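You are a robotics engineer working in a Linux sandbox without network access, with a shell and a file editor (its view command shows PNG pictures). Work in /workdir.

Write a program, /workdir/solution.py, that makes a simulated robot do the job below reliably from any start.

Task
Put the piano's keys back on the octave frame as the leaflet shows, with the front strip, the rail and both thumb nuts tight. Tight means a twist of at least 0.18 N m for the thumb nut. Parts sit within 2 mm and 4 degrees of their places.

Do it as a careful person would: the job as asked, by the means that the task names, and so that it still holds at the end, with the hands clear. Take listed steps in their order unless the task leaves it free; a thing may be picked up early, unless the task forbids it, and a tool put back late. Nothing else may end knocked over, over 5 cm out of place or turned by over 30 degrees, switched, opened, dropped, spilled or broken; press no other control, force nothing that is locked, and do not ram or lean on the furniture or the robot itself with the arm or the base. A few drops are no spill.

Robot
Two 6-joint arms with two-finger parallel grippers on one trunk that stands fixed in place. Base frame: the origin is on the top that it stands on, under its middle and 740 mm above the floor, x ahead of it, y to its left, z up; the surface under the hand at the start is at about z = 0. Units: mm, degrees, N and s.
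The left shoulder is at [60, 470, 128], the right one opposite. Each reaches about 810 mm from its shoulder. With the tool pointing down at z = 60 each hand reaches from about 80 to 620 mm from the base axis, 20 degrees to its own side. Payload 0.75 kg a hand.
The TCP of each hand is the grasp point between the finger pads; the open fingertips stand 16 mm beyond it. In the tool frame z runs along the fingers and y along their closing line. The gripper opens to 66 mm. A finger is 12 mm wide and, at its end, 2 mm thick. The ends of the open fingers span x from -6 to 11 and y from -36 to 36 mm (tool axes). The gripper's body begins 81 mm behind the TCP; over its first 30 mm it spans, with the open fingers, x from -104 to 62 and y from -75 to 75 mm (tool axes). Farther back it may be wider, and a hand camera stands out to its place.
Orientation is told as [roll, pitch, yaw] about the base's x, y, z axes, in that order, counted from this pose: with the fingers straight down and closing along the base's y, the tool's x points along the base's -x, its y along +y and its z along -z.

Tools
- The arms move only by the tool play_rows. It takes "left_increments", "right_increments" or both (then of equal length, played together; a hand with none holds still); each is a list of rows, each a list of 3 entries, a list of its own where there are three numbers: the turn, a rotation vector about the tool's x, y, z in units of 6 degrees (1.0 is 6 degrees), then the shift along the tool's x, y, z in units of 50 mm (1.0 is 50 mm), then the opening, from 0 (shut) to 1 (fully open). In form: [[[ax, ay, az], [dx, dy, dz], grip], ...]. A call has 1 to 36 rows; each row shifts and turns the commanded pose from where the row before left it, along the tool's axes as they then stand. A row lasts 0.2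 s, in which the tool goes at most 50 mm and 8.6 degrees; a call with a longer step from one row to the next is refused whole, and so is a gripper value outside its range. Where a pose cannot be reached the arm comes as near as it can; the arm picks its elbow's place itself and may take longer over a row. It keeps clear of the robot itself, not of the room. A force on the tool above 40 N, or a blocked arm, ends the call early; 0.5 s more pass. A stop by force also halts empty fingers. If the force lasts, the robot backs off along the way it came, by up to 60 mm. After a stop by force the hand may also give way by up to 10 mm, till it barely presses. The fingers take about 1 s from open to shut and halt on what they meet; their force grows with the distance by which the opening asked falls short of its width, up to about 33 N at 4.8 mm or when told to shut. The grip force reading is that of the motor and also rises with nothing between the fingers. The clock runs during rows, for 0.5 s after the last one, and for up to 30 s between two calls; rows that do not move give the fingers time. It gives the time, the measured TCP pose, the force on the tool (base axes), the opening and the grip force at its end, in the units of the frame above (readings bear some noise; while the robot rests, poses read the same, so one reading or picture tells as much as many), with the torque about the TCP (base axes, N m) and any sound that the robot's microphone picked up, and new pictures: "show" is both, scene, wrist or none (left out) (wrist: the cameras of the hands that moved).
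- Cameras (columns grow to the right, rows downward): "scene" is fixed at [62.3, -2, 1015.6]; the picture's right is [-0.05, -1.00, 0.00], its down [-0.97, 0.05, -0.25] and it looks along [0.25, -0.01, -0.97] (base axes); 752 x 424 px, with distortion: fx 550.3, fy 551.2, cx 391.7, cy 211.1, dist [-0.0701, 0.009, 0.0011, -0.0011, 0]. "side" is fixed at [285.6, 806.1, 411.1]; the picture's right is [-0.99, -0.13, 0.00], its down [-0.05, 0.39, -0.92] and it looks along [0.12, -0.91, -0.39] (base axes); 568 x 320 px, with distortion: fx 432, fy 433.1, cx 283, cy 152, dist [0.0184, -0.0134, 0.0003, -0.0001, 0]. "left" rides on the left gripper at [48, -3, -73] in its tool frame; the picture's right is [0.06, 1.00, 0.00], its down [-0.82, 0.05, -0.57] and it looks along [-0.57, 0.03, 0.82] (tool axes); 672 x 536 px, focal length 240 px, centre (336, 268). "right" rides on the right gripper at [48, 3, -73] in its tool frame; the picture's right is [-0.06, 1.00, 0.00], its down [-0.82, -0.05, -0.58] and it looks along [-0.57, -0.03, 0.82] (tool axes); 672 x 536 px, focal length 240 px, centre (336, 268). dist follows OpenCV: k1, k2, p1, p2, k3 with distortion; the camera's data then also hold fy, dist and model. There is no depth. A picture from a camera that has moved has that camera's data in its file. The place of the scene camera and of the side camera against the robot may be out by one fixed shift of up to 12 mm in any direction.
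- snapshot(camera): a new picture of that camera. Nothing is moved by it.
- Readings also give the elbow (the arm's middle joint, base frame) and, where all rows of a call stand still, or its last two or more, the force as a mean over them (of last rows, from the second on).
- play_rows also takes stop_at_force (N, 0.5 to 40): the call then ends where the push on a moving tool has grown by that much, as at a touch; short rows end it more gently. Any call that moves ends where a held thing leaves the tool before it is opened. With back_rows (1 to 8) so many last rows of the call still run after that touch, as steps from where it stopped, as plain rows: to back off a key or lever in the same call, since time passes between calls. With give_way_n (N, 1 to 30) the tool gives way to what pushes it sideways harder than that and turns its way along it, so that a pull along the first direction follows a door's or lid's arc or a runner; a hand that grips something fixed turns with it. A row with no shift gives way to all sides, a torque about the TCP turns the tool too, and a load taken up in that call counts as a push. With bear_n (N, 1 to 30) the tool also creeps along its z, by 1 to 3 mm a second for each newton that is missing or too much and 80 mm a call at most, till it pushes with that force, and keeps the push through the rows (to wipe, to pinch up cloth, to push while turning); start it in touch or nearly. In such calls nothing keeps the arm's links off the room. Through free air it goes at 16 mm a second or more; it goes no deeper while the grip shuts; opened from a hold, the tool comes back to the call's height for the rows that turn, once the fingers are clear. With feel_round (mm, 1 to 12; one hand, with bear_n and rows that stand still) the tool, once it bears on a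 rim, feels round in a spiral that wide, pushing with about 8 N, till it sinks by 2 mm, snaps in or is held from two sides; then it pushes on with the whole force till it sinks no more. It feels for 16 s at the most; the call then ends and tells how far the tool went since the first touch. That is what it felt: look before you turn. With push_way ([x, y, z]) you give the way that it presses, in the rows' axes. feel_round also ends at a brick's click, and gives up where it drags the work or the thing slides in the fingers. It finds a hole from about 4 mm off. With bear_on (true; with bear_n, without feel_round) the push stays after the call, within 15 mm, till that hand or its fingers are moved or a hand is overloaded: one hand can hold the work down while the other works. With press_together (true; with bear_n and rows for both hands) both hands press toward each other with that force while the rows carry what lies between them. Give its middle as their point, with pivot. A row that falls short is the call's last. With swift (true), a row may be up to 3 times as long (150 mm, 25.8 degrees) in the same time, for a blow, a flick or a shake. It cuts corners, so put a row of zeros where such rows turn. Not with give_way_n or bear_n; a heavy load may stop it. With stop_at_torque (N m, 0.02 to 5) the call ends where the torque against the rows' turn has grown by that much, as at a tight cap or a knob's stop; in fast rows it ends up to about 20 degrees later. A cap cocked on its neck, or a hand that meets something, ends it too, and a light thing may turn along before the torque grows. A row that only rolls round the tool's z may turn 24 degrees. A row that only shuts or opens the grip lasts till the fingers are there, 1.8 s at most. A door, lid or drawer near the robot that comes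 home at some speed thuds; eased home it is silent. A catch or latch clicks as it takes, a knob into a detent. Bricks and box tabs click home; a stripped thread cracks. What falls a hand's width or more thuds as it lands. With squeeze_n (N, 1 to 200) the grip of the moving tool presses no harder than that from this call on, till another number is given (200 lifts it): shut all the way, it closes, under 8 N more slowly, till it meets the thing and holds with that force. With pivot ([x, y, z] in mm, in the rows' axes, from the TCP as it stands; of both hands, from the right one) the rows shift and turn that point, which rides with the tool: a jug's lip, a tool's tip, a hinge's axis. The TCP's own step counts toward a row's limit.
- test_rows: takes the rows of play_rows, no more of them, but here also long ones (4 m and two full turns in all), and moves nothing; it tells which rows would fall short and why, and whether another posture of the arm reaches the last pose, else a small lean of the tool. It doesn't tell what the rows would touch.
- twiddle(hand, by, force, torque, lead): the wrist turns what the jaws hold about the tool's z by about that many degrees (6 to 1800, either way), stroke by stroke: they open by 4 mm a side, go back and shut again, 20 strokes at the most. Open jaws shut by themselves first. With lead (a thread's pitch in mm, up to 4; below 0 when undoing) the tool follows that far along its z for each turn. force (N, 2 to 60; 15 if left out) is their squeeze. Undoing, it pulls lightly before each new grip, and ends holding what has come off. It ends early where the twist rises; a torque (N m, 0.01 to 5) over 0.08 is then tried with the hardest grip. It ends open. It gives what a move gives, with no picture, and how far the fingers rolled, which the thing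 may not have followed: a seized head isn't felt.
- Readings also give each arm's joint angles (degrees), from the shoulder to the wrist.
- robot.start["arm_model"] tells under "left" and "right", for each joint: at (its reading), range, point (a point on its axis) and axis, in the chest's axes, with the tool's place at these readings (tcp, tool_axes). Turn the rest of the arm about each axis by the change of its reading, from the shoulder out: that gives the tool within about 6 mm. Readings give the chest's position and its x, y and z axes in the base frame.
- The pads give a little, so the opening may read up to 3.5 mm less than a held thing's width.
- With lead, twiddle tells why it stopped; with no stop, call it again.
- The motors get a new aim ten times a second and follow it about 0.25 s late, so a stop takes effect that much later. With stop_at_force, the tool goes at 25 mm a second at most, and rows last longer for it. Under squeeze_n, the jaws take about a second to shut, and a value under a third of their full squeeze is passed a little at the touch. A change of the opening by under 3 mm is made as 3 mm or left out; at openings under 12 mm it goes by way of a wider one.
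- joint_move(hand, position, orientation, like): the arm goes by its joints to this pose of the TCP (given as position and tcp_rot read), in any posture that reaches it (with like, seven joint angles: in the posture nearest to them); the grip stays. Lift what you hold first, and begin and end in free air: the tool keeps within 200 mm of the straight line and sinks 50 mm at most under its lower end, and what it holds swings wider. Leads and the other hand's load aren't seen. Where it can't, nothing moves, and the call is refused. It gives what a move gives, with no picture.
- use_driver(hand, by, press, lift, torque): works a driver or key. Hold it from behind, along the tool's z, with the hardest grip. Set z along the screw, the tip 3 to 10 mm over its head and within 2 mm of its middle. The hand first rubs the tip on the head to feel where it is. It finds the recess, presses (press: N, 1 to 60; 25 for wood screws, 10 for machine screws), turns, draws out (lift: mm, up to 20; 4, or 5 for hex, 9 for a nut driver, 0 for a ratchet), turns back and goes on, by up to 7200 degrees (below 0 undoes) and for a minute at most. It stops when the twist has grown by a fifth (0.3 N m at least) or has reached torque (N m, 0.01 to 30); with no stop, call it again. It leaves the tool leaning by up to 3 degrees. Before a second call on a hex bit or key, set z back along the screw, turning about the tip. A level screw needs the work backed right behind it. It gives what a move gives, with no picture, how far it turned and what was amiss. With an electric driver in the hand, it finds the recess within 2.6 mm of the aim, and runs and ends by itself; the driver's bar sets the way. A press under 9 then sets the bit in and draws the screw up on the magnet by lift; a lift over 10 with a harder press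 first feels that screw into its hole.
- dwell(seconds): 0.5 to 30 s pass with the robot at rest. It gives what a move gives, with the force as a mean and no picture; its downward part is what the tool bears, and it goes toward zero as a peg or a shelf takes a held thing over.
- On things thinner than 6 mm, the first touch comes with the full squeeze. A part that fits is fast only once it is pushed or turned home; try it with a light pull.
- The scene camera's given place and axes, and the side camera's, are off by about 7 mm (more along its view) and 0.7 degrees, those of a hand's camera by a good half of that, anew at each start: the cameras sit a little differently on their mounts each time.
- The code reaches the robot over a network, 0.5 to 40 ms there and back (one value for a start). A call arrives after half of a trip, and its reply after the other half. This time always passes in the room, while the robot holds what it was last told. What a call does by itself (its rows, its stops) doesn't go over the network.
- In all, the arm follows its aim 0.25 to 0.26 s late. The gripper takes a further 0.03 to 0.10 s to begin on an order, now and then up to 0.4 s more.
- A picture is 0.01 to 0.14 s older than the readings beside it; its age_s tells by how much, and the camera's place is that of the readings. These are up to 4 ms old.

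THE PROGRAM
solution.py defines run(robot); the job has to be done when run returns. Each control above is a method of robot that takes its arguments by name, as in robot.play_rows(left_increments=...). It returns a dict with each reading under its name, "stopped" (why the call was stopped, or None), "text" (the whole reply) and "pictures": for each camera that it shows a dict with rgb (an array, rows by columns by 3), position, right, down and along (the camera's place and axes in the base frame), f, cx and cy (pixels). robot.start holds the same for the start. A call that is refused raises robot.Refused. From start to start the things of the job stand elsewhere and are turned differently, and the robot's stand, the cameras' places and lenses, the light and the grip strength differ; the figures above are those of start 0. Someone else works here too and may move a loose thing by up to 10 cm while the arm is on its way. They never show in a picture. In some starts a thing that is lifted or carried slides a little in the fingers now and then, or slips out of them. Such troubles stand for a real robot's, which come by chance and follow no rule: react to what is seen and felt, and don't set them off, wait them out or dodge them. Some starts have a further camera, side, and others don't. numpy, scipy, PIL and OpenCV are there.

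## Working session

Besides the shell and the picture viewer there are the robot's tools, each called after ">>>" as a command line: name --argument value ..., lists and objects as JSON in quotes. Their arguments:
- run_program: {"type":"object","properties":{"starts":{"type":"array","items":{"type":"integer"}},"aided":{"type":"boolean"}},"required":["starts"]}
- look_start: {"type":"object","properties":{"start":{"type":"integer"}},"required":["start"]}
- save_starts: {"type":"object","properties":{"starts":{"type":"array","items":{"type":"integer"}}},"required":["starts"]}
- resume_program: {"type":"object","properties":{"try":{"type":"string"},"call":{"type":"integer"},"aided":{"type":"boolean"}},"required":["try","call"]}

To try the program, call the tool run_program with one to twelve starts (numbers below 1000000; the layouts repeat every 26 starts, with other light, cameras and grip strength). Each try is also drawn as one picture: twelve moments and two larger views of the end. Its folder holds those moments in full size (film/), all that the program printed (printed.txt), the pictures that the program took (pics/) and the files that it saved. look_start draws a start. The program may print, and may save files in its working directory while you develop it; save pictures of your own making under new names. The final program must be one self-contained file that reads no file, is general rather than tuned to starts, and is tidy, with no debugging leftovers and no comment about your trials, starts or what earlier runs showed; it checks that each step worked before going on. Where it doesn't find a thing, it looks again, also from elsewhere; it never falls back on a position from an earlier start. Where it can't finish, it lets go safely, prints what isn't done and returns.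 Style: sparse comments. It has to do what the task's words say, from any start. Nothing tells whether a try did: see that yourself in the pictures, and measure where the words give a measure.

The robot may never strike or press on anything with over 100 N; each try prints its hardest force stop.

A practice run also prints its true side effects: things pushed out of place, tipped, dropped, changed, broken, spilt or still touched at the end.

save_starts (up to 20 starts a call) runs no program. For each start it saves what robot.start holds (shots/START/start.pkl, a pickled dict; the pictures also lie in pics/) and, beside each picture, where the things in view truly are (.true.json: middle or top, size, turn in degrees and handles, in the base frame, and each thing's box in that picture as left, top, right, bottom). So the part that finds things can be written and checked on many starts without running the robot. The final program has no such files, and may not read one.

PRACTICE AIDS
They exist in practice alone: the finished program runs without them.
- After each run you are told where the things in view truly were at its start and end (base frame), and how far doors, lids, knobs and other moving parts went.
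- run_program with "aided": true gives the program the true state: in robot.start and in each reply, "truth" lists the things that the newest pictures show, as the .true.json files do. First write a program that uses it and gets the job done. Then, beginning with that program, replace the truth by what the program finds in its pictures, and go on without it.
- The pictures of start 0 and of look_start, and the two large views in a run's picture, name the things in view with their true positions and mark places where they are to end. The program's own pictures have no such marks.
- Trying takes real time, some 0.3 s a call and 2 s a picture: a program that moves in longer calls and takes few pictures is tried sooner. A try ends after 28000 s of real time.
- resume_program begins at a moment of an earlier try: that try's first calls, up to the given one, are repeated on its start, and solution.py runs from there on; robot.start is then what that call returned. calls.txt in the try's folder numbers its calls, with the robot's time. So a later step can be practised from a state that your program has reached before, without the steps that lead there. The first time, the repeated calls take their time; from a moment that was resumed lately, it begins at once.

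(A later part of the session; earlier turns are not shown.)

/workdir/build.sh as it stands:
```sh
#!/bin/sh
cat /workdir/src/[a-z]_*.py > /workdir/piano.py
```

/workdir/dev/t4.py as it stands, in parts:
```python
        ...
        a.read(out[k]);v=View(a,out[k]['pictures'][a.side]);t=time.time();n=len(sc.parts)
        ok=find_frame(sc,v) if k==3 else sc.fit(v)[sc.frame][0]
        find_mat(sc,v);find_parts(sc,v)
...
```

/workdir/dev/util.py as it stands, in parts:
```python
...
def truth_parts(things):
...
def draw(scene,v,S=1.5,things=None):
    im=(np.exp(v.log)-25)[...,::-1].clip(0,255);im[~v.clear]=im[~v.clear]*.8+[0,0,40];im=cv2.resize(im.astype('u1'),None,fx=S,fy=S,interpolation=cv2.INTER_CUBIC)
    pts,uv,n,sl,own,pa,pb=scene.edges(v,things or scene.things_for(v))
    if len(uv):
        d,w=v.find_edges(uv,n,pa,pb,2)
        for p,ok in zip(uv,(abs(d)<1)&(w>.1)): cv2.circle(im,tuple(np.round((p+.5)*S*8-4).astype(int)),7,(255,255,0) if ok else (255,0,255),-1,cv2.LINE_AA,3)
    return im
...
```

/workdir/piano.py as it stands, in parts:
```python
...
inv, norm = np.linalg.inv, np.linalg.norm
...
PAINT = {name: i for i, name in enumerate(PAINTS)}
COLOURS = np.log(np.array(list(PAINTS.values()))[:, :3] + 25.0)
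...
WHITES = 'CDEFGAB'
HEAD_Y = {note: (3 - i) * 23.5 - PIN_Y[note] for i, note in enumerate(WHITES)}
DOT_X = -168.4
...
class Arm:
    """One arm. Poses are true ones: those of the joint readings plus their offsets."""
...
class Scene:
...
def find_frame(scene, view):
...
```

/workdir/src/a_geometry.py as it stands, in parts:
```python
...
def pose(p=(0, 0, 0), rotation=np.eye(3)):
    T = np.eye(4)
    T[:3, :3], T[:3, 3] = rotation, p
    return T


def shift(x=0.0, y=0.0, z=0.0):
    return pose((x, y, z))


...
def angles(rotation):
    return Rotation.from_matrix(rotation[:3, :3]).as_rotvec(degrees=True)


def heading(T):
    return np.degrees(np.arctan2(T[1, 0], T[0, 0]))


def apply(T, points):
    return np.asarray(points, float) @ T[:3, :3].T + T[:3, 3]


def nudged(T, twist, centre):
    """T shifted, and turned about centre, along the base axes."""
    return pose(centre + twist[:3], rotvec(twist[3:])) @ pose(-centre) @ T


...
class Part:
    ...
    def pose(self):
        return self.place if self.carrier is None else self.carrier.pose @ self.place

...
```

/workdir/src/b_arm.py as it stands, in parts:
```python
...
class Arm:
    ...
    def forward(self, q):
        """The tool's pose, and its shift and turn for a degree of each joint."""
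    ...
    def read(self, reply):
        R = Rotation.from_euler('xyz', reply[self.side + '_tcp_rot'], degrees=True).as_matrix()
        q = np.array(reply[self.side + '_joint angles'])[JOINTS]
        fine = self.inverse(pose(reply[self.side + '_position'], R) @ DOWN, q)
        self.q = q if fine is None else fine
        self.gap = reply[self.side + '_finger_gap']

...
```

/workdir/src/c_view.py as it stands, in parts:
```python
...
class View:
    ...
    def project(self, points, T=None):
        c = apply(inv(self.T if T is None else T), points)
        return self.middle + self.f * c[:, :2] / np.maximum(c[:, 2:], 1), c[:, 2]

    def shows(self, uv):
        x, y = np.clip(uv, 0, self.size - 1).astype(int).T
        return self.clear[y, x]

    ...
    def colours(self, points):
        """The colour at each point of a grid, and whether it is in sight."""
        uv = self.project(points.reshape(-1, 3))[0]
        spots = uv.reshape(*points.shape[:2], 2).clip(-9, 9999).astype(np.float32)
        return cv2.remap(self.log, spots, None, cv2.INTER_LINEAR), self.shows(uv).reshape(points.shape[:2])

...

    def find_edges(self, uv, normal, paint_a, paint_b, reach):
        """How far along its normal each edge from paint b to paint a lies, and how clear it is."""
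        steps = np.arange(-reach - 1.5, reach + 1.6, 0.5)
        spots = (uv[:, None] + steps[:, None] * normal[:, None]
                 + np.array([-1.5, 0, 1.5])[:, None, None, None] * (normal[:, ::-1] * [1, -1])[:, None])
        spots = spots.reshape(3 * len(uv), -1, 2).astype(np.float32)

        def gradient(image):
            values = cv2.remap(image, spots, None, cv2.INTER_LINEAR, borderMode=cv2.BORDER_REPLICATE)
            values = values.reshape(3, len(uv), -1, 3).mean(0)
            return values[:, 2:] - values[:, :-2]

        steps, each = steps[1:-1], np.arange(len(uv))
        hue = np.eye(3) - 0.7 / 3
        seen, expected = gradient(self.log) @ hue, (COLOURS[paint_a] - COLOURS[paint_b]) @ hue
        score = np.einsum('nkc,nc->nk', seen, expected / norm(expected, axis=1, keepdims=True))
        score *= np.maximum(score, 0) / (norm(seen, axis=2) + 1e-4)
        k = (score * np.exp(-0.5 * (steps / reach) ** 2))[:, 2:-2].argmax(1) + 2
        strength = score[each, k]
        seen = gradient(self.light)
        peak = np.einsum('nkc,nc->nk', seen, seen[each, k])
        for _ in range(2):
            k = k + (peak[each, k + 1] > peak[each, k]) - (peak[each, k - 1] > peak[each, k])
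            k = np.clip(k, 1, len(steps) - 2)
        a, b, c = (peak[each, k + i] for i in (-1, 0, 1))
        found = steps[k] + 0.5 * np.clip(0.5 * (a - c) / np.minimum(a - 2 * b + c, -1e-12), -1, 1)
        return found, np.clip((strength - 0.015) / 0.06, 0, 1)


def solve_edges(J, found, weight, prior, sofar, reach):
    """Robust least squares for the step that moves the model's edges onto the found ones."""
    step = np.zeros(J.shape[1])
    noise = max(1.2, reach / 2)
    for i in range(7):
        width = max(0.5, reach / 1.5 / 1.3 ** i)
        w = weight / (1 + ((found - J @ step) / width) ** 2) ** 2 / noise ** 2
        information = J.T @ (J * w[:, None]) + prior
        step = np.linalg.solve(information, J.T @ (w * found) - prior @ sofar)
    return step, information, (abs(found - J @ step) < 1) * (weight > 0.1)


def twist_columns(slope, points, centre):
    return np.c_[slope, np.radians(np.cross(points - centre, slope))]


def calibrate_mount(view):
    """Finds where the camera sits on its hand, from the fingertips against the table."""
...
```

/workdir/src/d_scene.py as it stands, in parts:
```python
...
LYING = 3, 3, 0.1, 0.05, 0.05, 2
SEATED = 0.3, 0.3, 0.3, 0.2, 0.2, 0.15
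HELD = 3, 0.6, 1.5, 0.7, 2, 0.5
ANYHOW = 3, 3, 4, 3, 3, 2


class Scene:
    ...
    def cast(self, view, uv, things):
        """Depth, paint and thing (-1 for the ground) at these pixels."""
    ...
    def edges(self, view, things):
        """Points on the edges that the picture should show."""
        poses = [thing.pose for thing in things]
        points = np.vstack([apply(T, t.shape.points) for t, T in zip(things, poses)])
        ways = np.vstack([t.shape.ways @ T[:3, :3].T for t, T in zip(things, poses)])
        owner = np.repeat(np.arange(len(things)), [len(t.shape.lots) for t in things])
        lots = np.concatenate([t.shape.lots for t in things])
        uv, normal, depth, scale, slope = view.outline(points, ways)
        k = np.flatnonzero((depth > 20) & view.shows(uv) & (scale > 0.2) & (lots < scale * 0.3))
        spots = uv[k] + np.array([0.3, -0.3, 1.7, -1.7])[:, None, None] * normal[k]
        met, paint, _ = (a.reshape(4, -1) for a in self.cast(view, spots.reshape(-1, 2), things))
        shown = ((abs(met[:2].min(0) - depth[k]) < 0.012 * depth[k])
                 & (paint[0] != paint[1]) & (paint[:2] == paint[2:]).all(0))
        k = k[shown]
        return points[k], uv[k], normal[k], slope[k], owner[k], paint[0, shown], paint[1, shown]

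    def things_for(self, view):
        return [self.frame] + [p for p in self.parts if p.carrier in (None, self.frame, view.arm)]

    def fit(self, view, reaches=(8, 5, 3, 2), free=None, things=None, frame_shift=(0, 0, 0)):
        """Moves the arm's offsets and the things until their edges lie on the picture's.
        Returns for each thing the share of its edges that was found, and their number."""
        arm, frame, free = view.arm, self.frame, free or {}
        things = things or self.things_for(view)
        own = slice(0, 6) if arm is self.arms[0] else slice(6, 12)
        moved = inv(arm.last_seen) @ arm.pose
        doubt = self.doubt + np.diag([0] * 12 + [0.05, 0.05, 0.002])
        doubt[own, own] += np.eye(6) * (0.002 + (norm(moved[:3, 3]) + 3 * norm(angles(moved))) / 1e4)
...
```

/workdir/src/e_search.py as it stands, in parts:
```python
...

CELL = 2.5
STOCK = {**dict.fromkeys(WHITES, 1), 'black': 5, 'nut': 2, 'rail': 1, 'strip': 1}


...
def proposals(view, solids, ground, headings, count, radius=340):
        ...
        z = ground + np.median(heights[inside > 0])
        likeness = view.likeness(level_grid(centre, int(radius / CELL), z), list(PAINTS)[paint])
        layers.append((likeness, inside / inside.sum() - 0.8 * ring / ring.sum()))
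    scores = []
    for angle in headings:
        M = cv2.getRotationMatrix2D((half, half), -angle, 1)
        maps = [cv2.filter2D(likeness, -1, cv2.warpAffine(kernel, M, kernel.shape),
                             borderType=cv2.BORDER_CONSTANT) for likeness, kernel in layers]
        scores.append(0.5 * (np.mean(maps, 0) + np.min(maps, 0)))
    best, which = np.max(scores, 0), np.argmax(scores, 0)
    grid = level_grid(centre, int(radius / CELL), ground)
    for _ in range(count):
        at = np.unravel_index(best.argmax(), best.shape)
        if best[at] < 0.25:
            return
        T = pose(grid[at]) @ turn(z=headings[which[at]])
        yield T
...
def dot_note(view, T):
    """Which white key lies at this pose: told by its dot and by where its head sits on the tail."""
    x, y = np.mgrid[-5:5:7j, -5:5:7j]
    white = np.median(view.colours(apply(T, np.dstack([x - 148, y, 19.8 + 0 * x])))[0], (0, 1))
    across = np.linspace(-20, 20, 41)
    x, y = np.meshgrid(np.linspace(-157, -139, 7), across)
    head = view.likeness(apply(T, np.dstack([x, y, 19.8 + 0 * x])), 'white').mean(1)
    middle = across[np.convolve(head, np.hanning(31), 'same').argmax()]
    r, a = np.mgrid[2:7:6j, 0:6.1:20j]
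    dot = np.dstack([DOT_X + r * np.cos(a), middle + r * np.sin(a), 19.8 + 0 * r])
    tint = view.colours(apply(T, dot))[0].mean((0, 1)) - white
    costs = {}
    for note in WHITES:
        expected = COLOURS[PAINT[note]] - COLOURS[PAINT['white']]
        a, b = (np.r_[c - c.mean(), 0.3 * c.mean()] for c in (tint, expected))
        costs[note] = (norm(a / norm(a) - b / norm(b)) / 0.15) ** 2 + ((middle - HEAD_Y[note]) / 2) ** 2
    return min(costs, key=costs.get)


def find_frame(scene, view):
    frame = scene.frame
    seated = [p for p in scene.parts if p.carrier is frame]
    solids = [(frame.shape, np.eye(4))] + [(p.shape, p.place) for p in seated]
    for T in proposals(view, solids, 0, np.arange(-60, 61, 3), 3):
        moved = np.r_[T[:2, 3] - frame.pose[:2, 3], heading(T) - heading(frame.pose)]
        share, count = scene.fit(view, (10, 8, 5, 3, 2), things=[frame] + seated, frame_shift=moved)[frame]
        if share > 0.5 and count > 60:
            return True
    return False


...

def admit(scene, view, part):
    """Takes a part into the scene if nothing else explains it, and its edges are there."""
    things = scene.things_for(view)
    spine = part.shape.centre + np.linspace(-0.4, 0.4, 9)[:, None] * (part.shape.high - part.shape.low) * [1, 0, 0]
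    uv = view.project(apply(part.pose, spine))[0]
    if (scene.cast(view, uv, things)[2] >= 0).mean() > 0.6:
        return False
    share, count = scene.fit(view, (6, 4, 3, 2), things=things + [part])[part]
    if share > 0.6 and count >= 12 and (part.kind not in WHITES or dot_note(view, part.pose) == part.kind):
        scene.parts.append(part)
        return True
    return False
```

View /workdir/tmp/a.jpg

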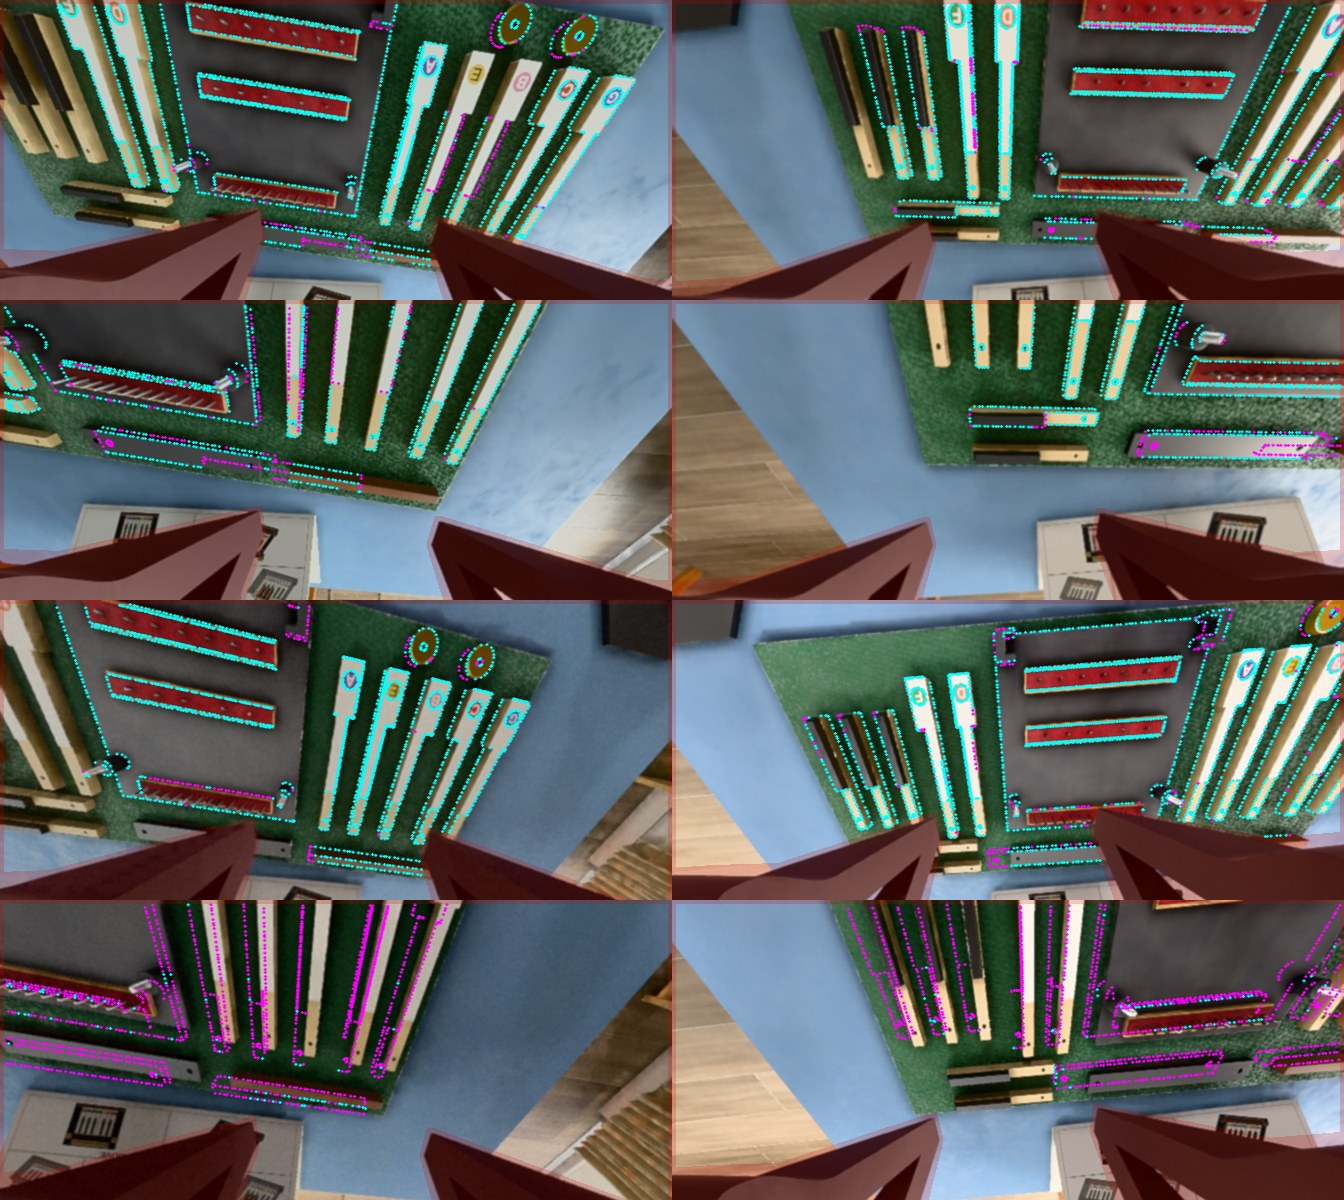

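```bash
cd /workdir; python - <<'E'
s=open('src/c_view.py').read()
i=s.index("    def find_edges(self");j=s.index("def solve_edges")
s=s[:i]+'''    def gradients(self, image, uv, normal, steps):
        spots = (uv[:, None] + steps[:, None] * normal[:, None]
                 + np.array([-1.5, 0, 1.5])[:, None, None, None] * (normal[:, ::-1] * [1, -1])[:, None])
        spots = spots.reshape(3 * len(uv), -1, 2).astype(np.float32)
        values = cv2.remap(image, spots, None, cv2.INTER_LINEAR, borderMode=cv2.BORDER_REPLICATE)
        values = values.reshape(3, len(uv), -1, 3).mean(0)
        return values[:, 2:] - values[:, :-2]

    def edge_scores(self, uv, normal, paint_a, paint_b, steps):
        """How much the inner steps along each normal look like an edge from paint b to paint a."""
        hue = np.eye(3) - 0.7 / 3
        seen = self.gradients(self.log, uv, normal, steps) @ hue
        expected = (COLOURS[paint_a] - COLOURS[paint_b]) @ hue
        score = np.einsum('nkc,nc->nk', seen, expected / norm(expected, axis=1, keepdims=True))
        return score * np.maximum(score, 0) / (norm(seen, axis=2) + 1e-4)

    def find_edges(self, uv, normal, paint_a, paint_b, reach):
        """How far along its normal each edge lies, and how clear it is."""
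        steps, each = np.arange(-reach - 1.5, reach + 1.6, 0.5), np.arange(len(uv))
        score = self.edge_scores(uv, normal, paint_a, paint_b, steps)
        seen = self.gradients(self.light, uv, normal, steps)
        steps = steps[1:-1]
        k = (score * np.exp(-0.5 * (steps / reach) ** 2))[:, 2:-2].argmax(1) + 2
        strength = score[each, k]
        peak = np.einsum('nkc,nc->nk', seen, seen[each, k])
        for _ in range(2):
            k = k + (peak[each, k + 1] > peak[each, k]) - (peak[each, k - 1] > peak[each, k])
            k = np.clip(k, 1, len(steps) - 2)
        a, b, c = (peak[each, k + i] for i in (-1, 0, 1))
        found = steps[k] + 0.5 * np.clip(0.5 * (a - c) / np.minimum(a - 2 * b + c, -1e-12), -1, 1)
        return found, np.clip((strength - 0.015) / 0.06, 0, 1)

    def rough_step(self, uv, normal, paint_a, paint_b, J, doubt, reach=40):
        """Samples the doubt for the step that brings the most edges near their like."""
        scores = self.edge_scores(uv, normal, paint_a, paint_b, np.arange(-reach - 1, reach + 2))
        scores = np.tanh(scores / 0.2).astype(np.float32)
        scores[:, [0, -1]] = 0
        root = np.linalg.cholesky(doubt)
        draws = np.random.default_rng(0).normal(size=(1200, len(doubt)))
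        draws[0] = 0
        best, each = draws[:1], np.arange(len(uv))[:, None]
        for spread, blur in ((1.5, 2.5), (0.5, 1.8), (0.2, 1.2), (0.08, 0.8)):
            tries = best[np.arange(len(draws)) % len(best)] + spread * draws
            k = np.clip(np.round(J @ root @ tries.T).astype(int) + reach, 0, 2 * reach)
            smooth = cv2.GaussianBlur(scores, (15, 1), blur)
            merit = smooth[each, k].mean(0) / (1 + (tries ** 2).sum(1) / 150)
            best = tries[np.argsort(-merit)[:12]]
        return root @ best[0]


'''+s[j:]
open('src/c_view.py','w').write(s)

s=open('src/d_scene.py').read()
i=s.index("    def fit(self")
s=s[:i]+'''    def fit(self, view, free=None, things=None, frame_shift=(0, 0, 0), rough=True):
        """Moves the arm's offsets and the things until their edges lie on the picture's. Those in
        free may move by as much as it gives. Returns how well each thing in sight matches, 0 to 1."""
        arm, frame, free = view.arm, self.frame, free or {}
        things = things or self.things_for(view)
        own = slice(0, 6) if arm is self.arms[0] else slice(6, 12)
        moved = inv(arm.last_seen) @ arm.pose
        doubt = self.doubt + np.diag([0] * 12 + [0.05, 0.05, 0.002])
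        doubt[own, own] += np.eye(6) * (0.002 + (norm(moved[:3, 3]) + 3 * norm(angles(moved))) / 3e3)
        spreads = [free.get(p, {None: LYING, frame: SEATED, arm: HELD}[p.carrier]) for p in things[1:]]
        doubt = block_diag(doubt, np.diag(np.ravel(spreads) ** 2))
        prior, x = inv(doubt), np.zeros(len(doubt))
        offsets, places = [a.offset for a in self.arms], [t.place for t in things]
        standing = np.array([thing.carrier is not arm for thing in things])

        def assume(x):
            for a, offset, change in zip(self.arms, offsets, (x[:6], x[6:12])):
                a.offset = offset + change
            twists = np.r_[x[12:14], 0, 0, 0, x[14:]].reshape(-1, 6)
            for thing, place, twist in zip(things, places, twists):
                thing.place = nudged(place, twist, apply(place, thing.shape.centre))
            view.T = arm.pose @ arm.mount

        def linearised():
            assume(x)
            points, slope, owner, edges = self.edges(view, things)
            tool, joints = arm.forward(arm.q + arm.offset)
            J = np.zeros((len(points), len(x)))
            J[:, own] = -twist_columns(slope, points, tool[:3, 3]) @ joints * standing[owner, None]
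            crosswise = np.zeros(len(points), bool)
            for i, thing in enumerate(things):
                k = owner == i
                crosswise[k] = np.greater(*abs(slope[k] @ thing.pose[:3, :3]).T[[0, 1]])
                if thing is frame or thing.carrier is frame:
                    J[k, 12:15] = twist_columns(slope[k], points[k], frame.centre)[:, [0, 1, 5]]
                if i:
                    axes = thing.carrier.pose[:3, :3] if thing.carrier else np.eye(3)
                    J[k, 9 + 6 * i:15 + 6 * i] = (
                        twist_columns(slope[k], points[k], thing.centre) @ block_diag(axes, axes))
            return J, owner, crosswise, edges

        x[12:15] = frame_shift
        for i in [0] * rough + [things.index(part) for part in free]:
            J, owner, _, edges = linearised()
            k = np.flatnonzero(owner == i if i else standing[owner])
            k, block = k[::len(k) // 400 + 1], slice(9 + 6 * i if i else 0, 15 + 6 * i)
            if len(k) > 10:
                x[block] += view.rough_step(*(e[k] for e in edges), J[k, block], doubt[block, block])
        for reach in (6, 4, 2.5, 2):
            J, owner, crosswise, edges = linearised()
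            if len(J) < 12:
                assume(0 * x)
                return {}
            step, information, good = solve_edges(J, *view.find_edges(*edges, reach), prior, x, reach)
            x += step
        assume(x)
        match = {}
        for i, thing in enumerate(things):
            if (owner == i).sum() >= 12:
                ends = good[(owner == i) & crosswise]
                match[thing] = min(good[owner == i].mean(), 0.2 + (ends.sum() + 1) / (len(ends) + 1))
        if good[standing[owner]].sum() < 0.45 * standing[owner].sum():
            offsets, x[:15] = [a.offset for a in self.arms], 0
            match = {thing: share * (thing.carrier is arm) for thing, share in match.items()}
            assume(x)
        else:
            self.doubt, arm.last_seen = inv(information)[:15, :15], arm.pose
        for thing, place in zip(things[1:], places[1:]):
            if match.get(thing, 0) < GOOD_MATCH or (thing.carrier is frame and thing not in free):
                thing.place = place
        return match


'''
s=s.replace("            offsets, x[:15] = [a.offset for a in self.arms], 0\n","            x[:15] = 0\n")
s=s.replace("return points[k], uv[k], normal[k], slope[k], owner[k], paint[0, shown], paint[1, shown]","return points[k], slope[k], owner[k], (uv[k], normal[k], paint[0, shown], paint[1, shown])")
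s=s.replace("ANYHOW = 3, 3, 4, 3, 3, 2\n","ANYHOW = 3, 3, 4, 3, 3, 2\nGOOD_MATCH = 0.6\n")
open('src/d_scene.py','w').write(s)

s=open('src/e_search.py').read()
s=s.replace('''        share, count = scene.fit(view, (10, 8, 5, 3, 2), things=[frame] + seated, frame_shift=moved)[frame]
        if share > 0.5 and count > 60:
''','''        if scene.fit(view, things=[frame] + seated, frame_shift=moved, rough=False).get(frame, 0) > 0.5:
''')
s=s.replace("scores.append(0.5 * (np.mean(maps, 0) + np.min(maps, 0)))","scores.append(np.prod(np.maximum(maps, 0), 0) ** (1 / len(maps)))")
s=s.replace("        yield T\n","        if DEBUG: print('   prop',round(best[at],2),T[:2,3].round(),heading(T).round())\n        yield T\n").replace("CELL = 2.5\n","CELL = 2.5\nDEBUG=0\n")
i=s.index("def admit")
s=s[:i]+'''def admit(scene, view, part):
    """Takes a part into the scene if it is all in sight, nothing else explains it and its edges are there."""
    things, shape = scene.things_for(view), part.shape
    spine = shape.centre + np.linspace(-0.55, 0.55, 12)[:, None] * (shape.high - shape.low) * [1, 0, 0]
    uv = view.project(apply(part.pose, spine))[0]
    if not view.shows(uv).all() or (scene.cast(view, uv, things)[2] >= 0).mean() > 0.5:
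        return False
    share = scene.fit(view, {part: LYING}, things + [part], rough=False).get(part, 0)
    if DEBUG: print('     admit',part.kind,round(share,2),part.kind in WHITES and dot_note(view, part.pose))
    if share < GOOD_MATCH or (part.kind in WHITES and dot_note(view, part.pose) != part.kind):
        return False
    scene.parts.append(part)
    return True


'''
s=s.replace("norm(a / norm(a) - b","norm(a / (norm(a) + 1e-6) - b")
open('src/e_search.py','w').write(s)
s=open('dev/util.py').read()
s=s.replace("pts,uv,n,sl,own,pa,pb=scene.edges(v,things or scene.things_for(v))","pts,sl,own,(uv,n,pa,pb)=scene.edges(v,things or scene.things_for(v))")
open('dev/util.py','w').write(s)
E
./build.sh; sed -i 's/sc.fit(v)\[sc.frame\]\[0\]/sc.fit(v).get(sc.frame,0)/; s/^ims=\[\]/ims=[];import os;piano.DEBUG=int(os.environ.get("D",0))/' dev/t4.py; python dev/t4.py; D=1 python dev/t4.py 13 | head -60
```

```text
1 3 l 1.0 B E A nu nu 2.3 | 1 3 r 1.0 D F bl bl bl 3.3 | 1 4 l 0.8 st 1.3 | 1 4 r 0.9 bl bl ra 1.8 | 1 2 l 0.7 C G 1.0 | 1 2 r 0.9  0.2 | 
   missing [] frame off [5.48 5.24 0.  ] 1.0 errs [ 4  3  3 50  4  1  1  1  1  2  4  1  1  1  4  5] mat [37.27 -1.97] [164.05 387.6 ]
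11 3 l 1.0 bl bl bl 2.1 | 11 3 r 1.0 D A F bl 2.5 | 11 4 l 0.7 st 1.8 | 11 4 r 0.4 bl 2.2 | 11 2 l 0.8 B G nu nu 1.4 | 11 2 r 0.0  1.0 | 
   missing ['C', 'E', 'rail'] frame off [28.64  7.12  0.  ] -4.3 errs [572 463 420   3   1   5  13   5  11   1   0   1  63] mat [ 57.55 -10.89] [188.79 400.34]
12 3 l 1.0 A E B nu 2.3 | 12 3 r 1.0 D F bl bl bl 2.7 | 12 4 l 0.7 ra st 1.5 | 12 4 r 0.8 bl bl 1.5 | 12 2 l 0.6 C 2.1 | 12 2 r 0.8  0.7 | 
   missing ['G', 'nut'] frame off [8.65 9.05 0.  ] -1.3 errs [1 2 3 3 2 2 2 1 2 1 2 1 1 2] mat [37.65 -0.6 ] [162.86 387.78]
13 3 l 1.0 A bl bl nu 2.0 | 13 3 r 1.0 bl bl bl 2.5 | 13 4 l 0.8 ra st 1.0 | 13 4 r 1.0  0.7 | 13 2 l 0.8 B nu 1.4 | 13 2 r 0.8 F 0.7 | 
   missing ['C', 'D', 'E', 'G'] frame off [ 5.99 -1.58  0.  ] -1.0 errs [  3 463 101   2   1   1   1   1   2   1  65   2] mat [37.65 -1.23] [163.83 388.58]
17 3 l 1.0 E B A G 2.3 | 17 3 r 1.0 D F bl bl bl 2.6 | 17 4 l 0.7 st 1.4 | 17 4 r 0.9 bl bl ra 1.6 | 17 2 l 0.8 C nu nu 1.2 | 17 2 r 0.8  0.2 | 
   missing [] frame off [-0.31  1.01  0.  ] 0.4 errs [ 1  2  2  4  1  2  1  1  1  3  2  1  1  3  3 66] mat [36.8  -0.92] [161.9  385.86]
2 3 l 1.0 E A C B nu nu st 2.7 | 2 3 r 1.0 D F bl 2.4 | 2 4 l 0.7  1.6 | 2 4 r 0.7 bl bl ra 1.9 | 2 2 l 0.6 G 1.6 | 2 2 r 0.0  1.1 | 
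   missing ['black'] frame off [-9.14  4.08  0.  ] 4.0 errs [ 3  2  3  2  4 68 74  1  2  4  2  3  3  3] mat [38.54 -8.57] [166.17 400.54]
5 3 l 1.0 A E B D nu nu 2.8 | 5 3 r 1.0 F bl bl bl 2.8 | 5 4 l 0.7 bl st 2.6 | 5 4 r 0.9 bl 1.8 | 5 2 l 0.6  0.8 | 5 2 r 0.8  1.0 | 
   missing ['C', 'G', 'rail'] frame off [-5.76 -1.53  0.  ] -0.8 errs [  1   1   1   2  65   2   1   1   1   1 568   3   2] mat [37.23 -2.56] [163.25 386.87]
9 3 l 1.0 E A B bl nu nu 2.4 | 9 3 r 1.0 bl bl bl bl 2.7 | 9 4 l 0.7 st 1.4 | 9 4 r 0.8 ra 0.8 | 9 2 l 0.6 G C 0.9 | 9 2 r 0.8 F 0.8 | 
   missing ['D'] frame off [5.26 5.43 0.  ] -0.1 errs [  2   1   2 100  64   3   1   2   3  58   4   2   4   3   2] mat [39.66 -0.43] [165.18 389.92]
   prop 0.67 [272.  53.] -6.0
   prop 0.84 [302. 182.] -4.0
     admit A 1.0 A
   prop 0.82 [307. 232.] -8.0
     admit D 0.77 E
   prop 0.8 [ 275. -138.] -4.0
   prop 0.77 [ 270. -183.] -4.0
   prop 0.75 [317. 337.] -4.0
   prop 0.66 [320. 385.] -4.0
   prop 0.65 [310. 282.] -8.0
   prop 0.31 [ 275. -165.] 16.0
   prop 0.31 [305. 207.] 12.0
   prop 0.55 [330. 177.] -4.0
   prop 0.54 [332. 225.] -4.0
     admit black 0.7 False
   prop 0.48 [ 305. -138.] -8.0
     admit black 0.62 False
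   prop 0.47 [ 300. -180.] -8.0
     admit black 0.58 False
   prop 0.46 [342. 332.] 0.0
   prop 0.42 [337. 272.] 0.0
   prop 0.37 [340. 377.] 0.0
   prop 0.32 [ 260. -128.] 172.0
   prop 0.31 [ 257. -175.] -8.0
   prop 0.79 [190. 328.] 0.0
     admit nut 0.77 False
   prop 0.76 [185. 263.] 0.0
   prop 0.29 [190. 316.] 0.0
   prop 0.72 [228.  26.] 84.0
   prop 0.7 [290. 123.] 176.0
   prop 0.57 [285. -82.] 176.0
   prop 0.57 [285.  21.] 84.0
   prop 0.57 [223. -39.] 84.0
   prop 0.54 [535.  76.] 92.0
     admit rail 0.27 False
   prop 0.54 [235.  91.] 84.0
   prop 0.54 [438.  23.] 84.0
   prop 0.54 [445.  93.] 84.0
   prop 0.45 [ 293. -164.] 176.0
   prop 0.41 [ 288. -122.] 172.0
   prop 0.4 [450. 163.] 84.0
   prop 0.38 [460. 261.] 84.0
   prop 0.37 [ 295. -217.] 176.0
   prop 0.34 [ 233. -162.] 176.0
   prop 0.34 [373.   8.] 84.0
   prop 0.34 [ 235. -212.] 176.0
   prop 0.31 [ 228. -114.] 172.0
13 3 l 1.0 A bl bl nu 2.1 |    prop 0.65 [259.  27.] -3.0
   prop 0.84 [ 275. -140.] -4.0
   prop 0.83 [305. 183.] -4.0
   prop 0.76 [ 272. -185.] -4.0
   prop 0.35 [ 640. -160.] 88.0
     admit G 0.12 G
   prop 0.35 [ 640. -160.] 88.0
     admit G 0.17 G
   prop 0.35 [ 640. -160.] 88.0
     admit G 0.19 G
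   prop 0.35 [ 640. -160.] 88.0
     admit G 0.19 G
   prop 0.35 [ 640. -160.] 88.0
```

```bash
cd /workdir; cat > dev/t5.py <<'E'
from util import *
R={};A={}
for f in sorted(glob.glob('runs/011_*/log.pkl')):
    st,out=pickle.load(open(f,'rb'));sid=f.split('start')[1].split('/')[0]
    arms=[Arm(types.SimpleNamespace(start=st),s) for s in('left','right')];sc=Scene(arms)
    th=truth_parts(json.load(open(f'shots/{sid}/pics/000_scene.true.json'))['things']);sc.frame=th[0];F0=sc.frame.pose
    sc.mat=(F0@shift(37),np.array([165,390]));sc.doubt[12:,12:]=np.diag([1,1,.3])
    for a in arms: a.read(out[0]);calibrate_mount(View(a,out[0]['pictures'][a.side]))
    for k in(3,2,4):
      for a in arms:
        a.read(out[k]);v=View(a,out[k]['pictures'][a.side])
        if k==3: sc.parts=[];find_frame(sc,v);sc.parts=th[1:]
        m=sc.fit(v)
        for p in sc.parts:
            if p.kind in WHITES and m.get(p,0)>.6:
                r,an=np.mgrid[2:7:6j,0:6.1:20j];c,sh=v.colours(apply(p.pose,np.dstack([DOT_X+r*np.cos(an),HEAD_Y[p.kind]+r*np.sin(an),19.8+0*r])))
                x,y=np.mgrid[-5:5:7j,-5:5:7j];w=np.median(v.colours(apply(p.pose,np.dstack([x-148,y,19.8+0*x])))[0],(0,1))
                if sh.all(): R.setdefault(p.kind,[]).append(c.mean((0,1))-w);A.setdefault(p.kind,[]).append(dot_note(v,p.pose))
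        if k==4: print(sid,a.side[0],a.offset,end=' ')
    print()
for k in WHITES:
    r=np.array(R[k]);u=r-.7*r.mean(1,keepdims=True);u/=norm(u,axis=1,keepdims=True);print(k,len(r),r.mean(0),r.std(0),'dir',u.mean(0),u.std(0),''.join(A[k]),(np.exp(r.mean(0)*1.3+COLOURS[PAINT['white']])-25).round())
E
python dev/t5.py
```

```text
1 l [ 1.19  0.14  0.37 -2.86 -1.89  1.8 ] 1 r [-0.77  1.33 -1.02 -1.18  1.92 -1.4 ] 
11 l [ 2.31  0.53  0.12 -5.76 -1.71 -1.73] 11 r [-1.69  0.64 -0.66  2.44  1.12 -1.18] 
12 l [ 1.26  0.66 -0.3  -4.03 -0.27  0.15] 12 r [-0.93 -0.32  0.17  2.81 -0.63  1.91] 
13 l [ 0.15 -0.93  1.03  2.18 -3.31 -0.64] 13 r [-0.21  0.08  0.22 -0.44 -0.44  1.13] 
17 l [ 0.3   0.18  0.17 -1.67 -0.75  0.18] 17 r [-0.49  0.42 -0.27  0.26  0.41 -0.08] 
2 l [ 0.32  0.7  -0.2  -2.35  0.25  4.89] 2 r [-1.03  0.02 -0.12  1.87 -0.24  0.93] 
5 l [-0.78  0.78 -0.6   0.48  1.14 -1.77] 5 r [ 0.12  0.76 -0.55 -1.22  0.3  -0.61] 
9 l [ 1.24  0.25  0.07 -3.63 -0.56  0.93] 9 r [ 1.57  1.1  -1.06 -5.14  0.39 -3.74] 
C 16 [-0.07 -0.41 -0.41] [0.04 0.06 0.06] dir [ 0.44 -0.64 -0.63] [0.05 0.02 0.02] CCCCCCCCCCCCCCCC [211. 126. 122.]
D 22 [-0.02 -0.2  -0.3 ] [0.01 0.03 0.07] dir [ 0.46 -0.36 -0.8 ] [0.03 0.06 0.04] DDDDDDDDDDDDDDDDDDDDDD [227. 174. 145.]
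E 21 [-0.12 -0.25 -0.84] [0.03 0.04 0.21] dir [ 0.27  0.05 -0.96] [0.02 0.03 0.01] EEEEEEEEEEEEEEEEEEEEE [195. 162.  59.]
F 17 [-0.35 -0.16 -0.33] [0.09 0.06 0.07] dir [-0.74  0.18 -0.64] [0.05 0.09 0.05] FFFFFFFFFFFFFFFFF [138. 184. 139.]
G 16 [-0.28 -0.19  0.02] [0.29 0.29 0.3 ] dir [-0.73 -0.38  0.44] [0.26 0.21 0.13] GGGGGGGGGGGGGGGG [154. 176. 232.]
A 22 [-0.23 -0.34 -0.1 ] [0.06 0.07 0.05] dir [-0.36 -0.89  0.27] [0.06 0.02 0.08] AAAAAAAAAAAAAAAAAAAAAA [165. 140. 194.]
B 17 [-0.01 -0.16 -0.1 ] [0.01 0.02 0.01] dir [ 0.44 -0.85 -0.29] [0.03 0.02 0.02] BBBBBBBBBBBBBBBBB [229. 184. 196.]
```

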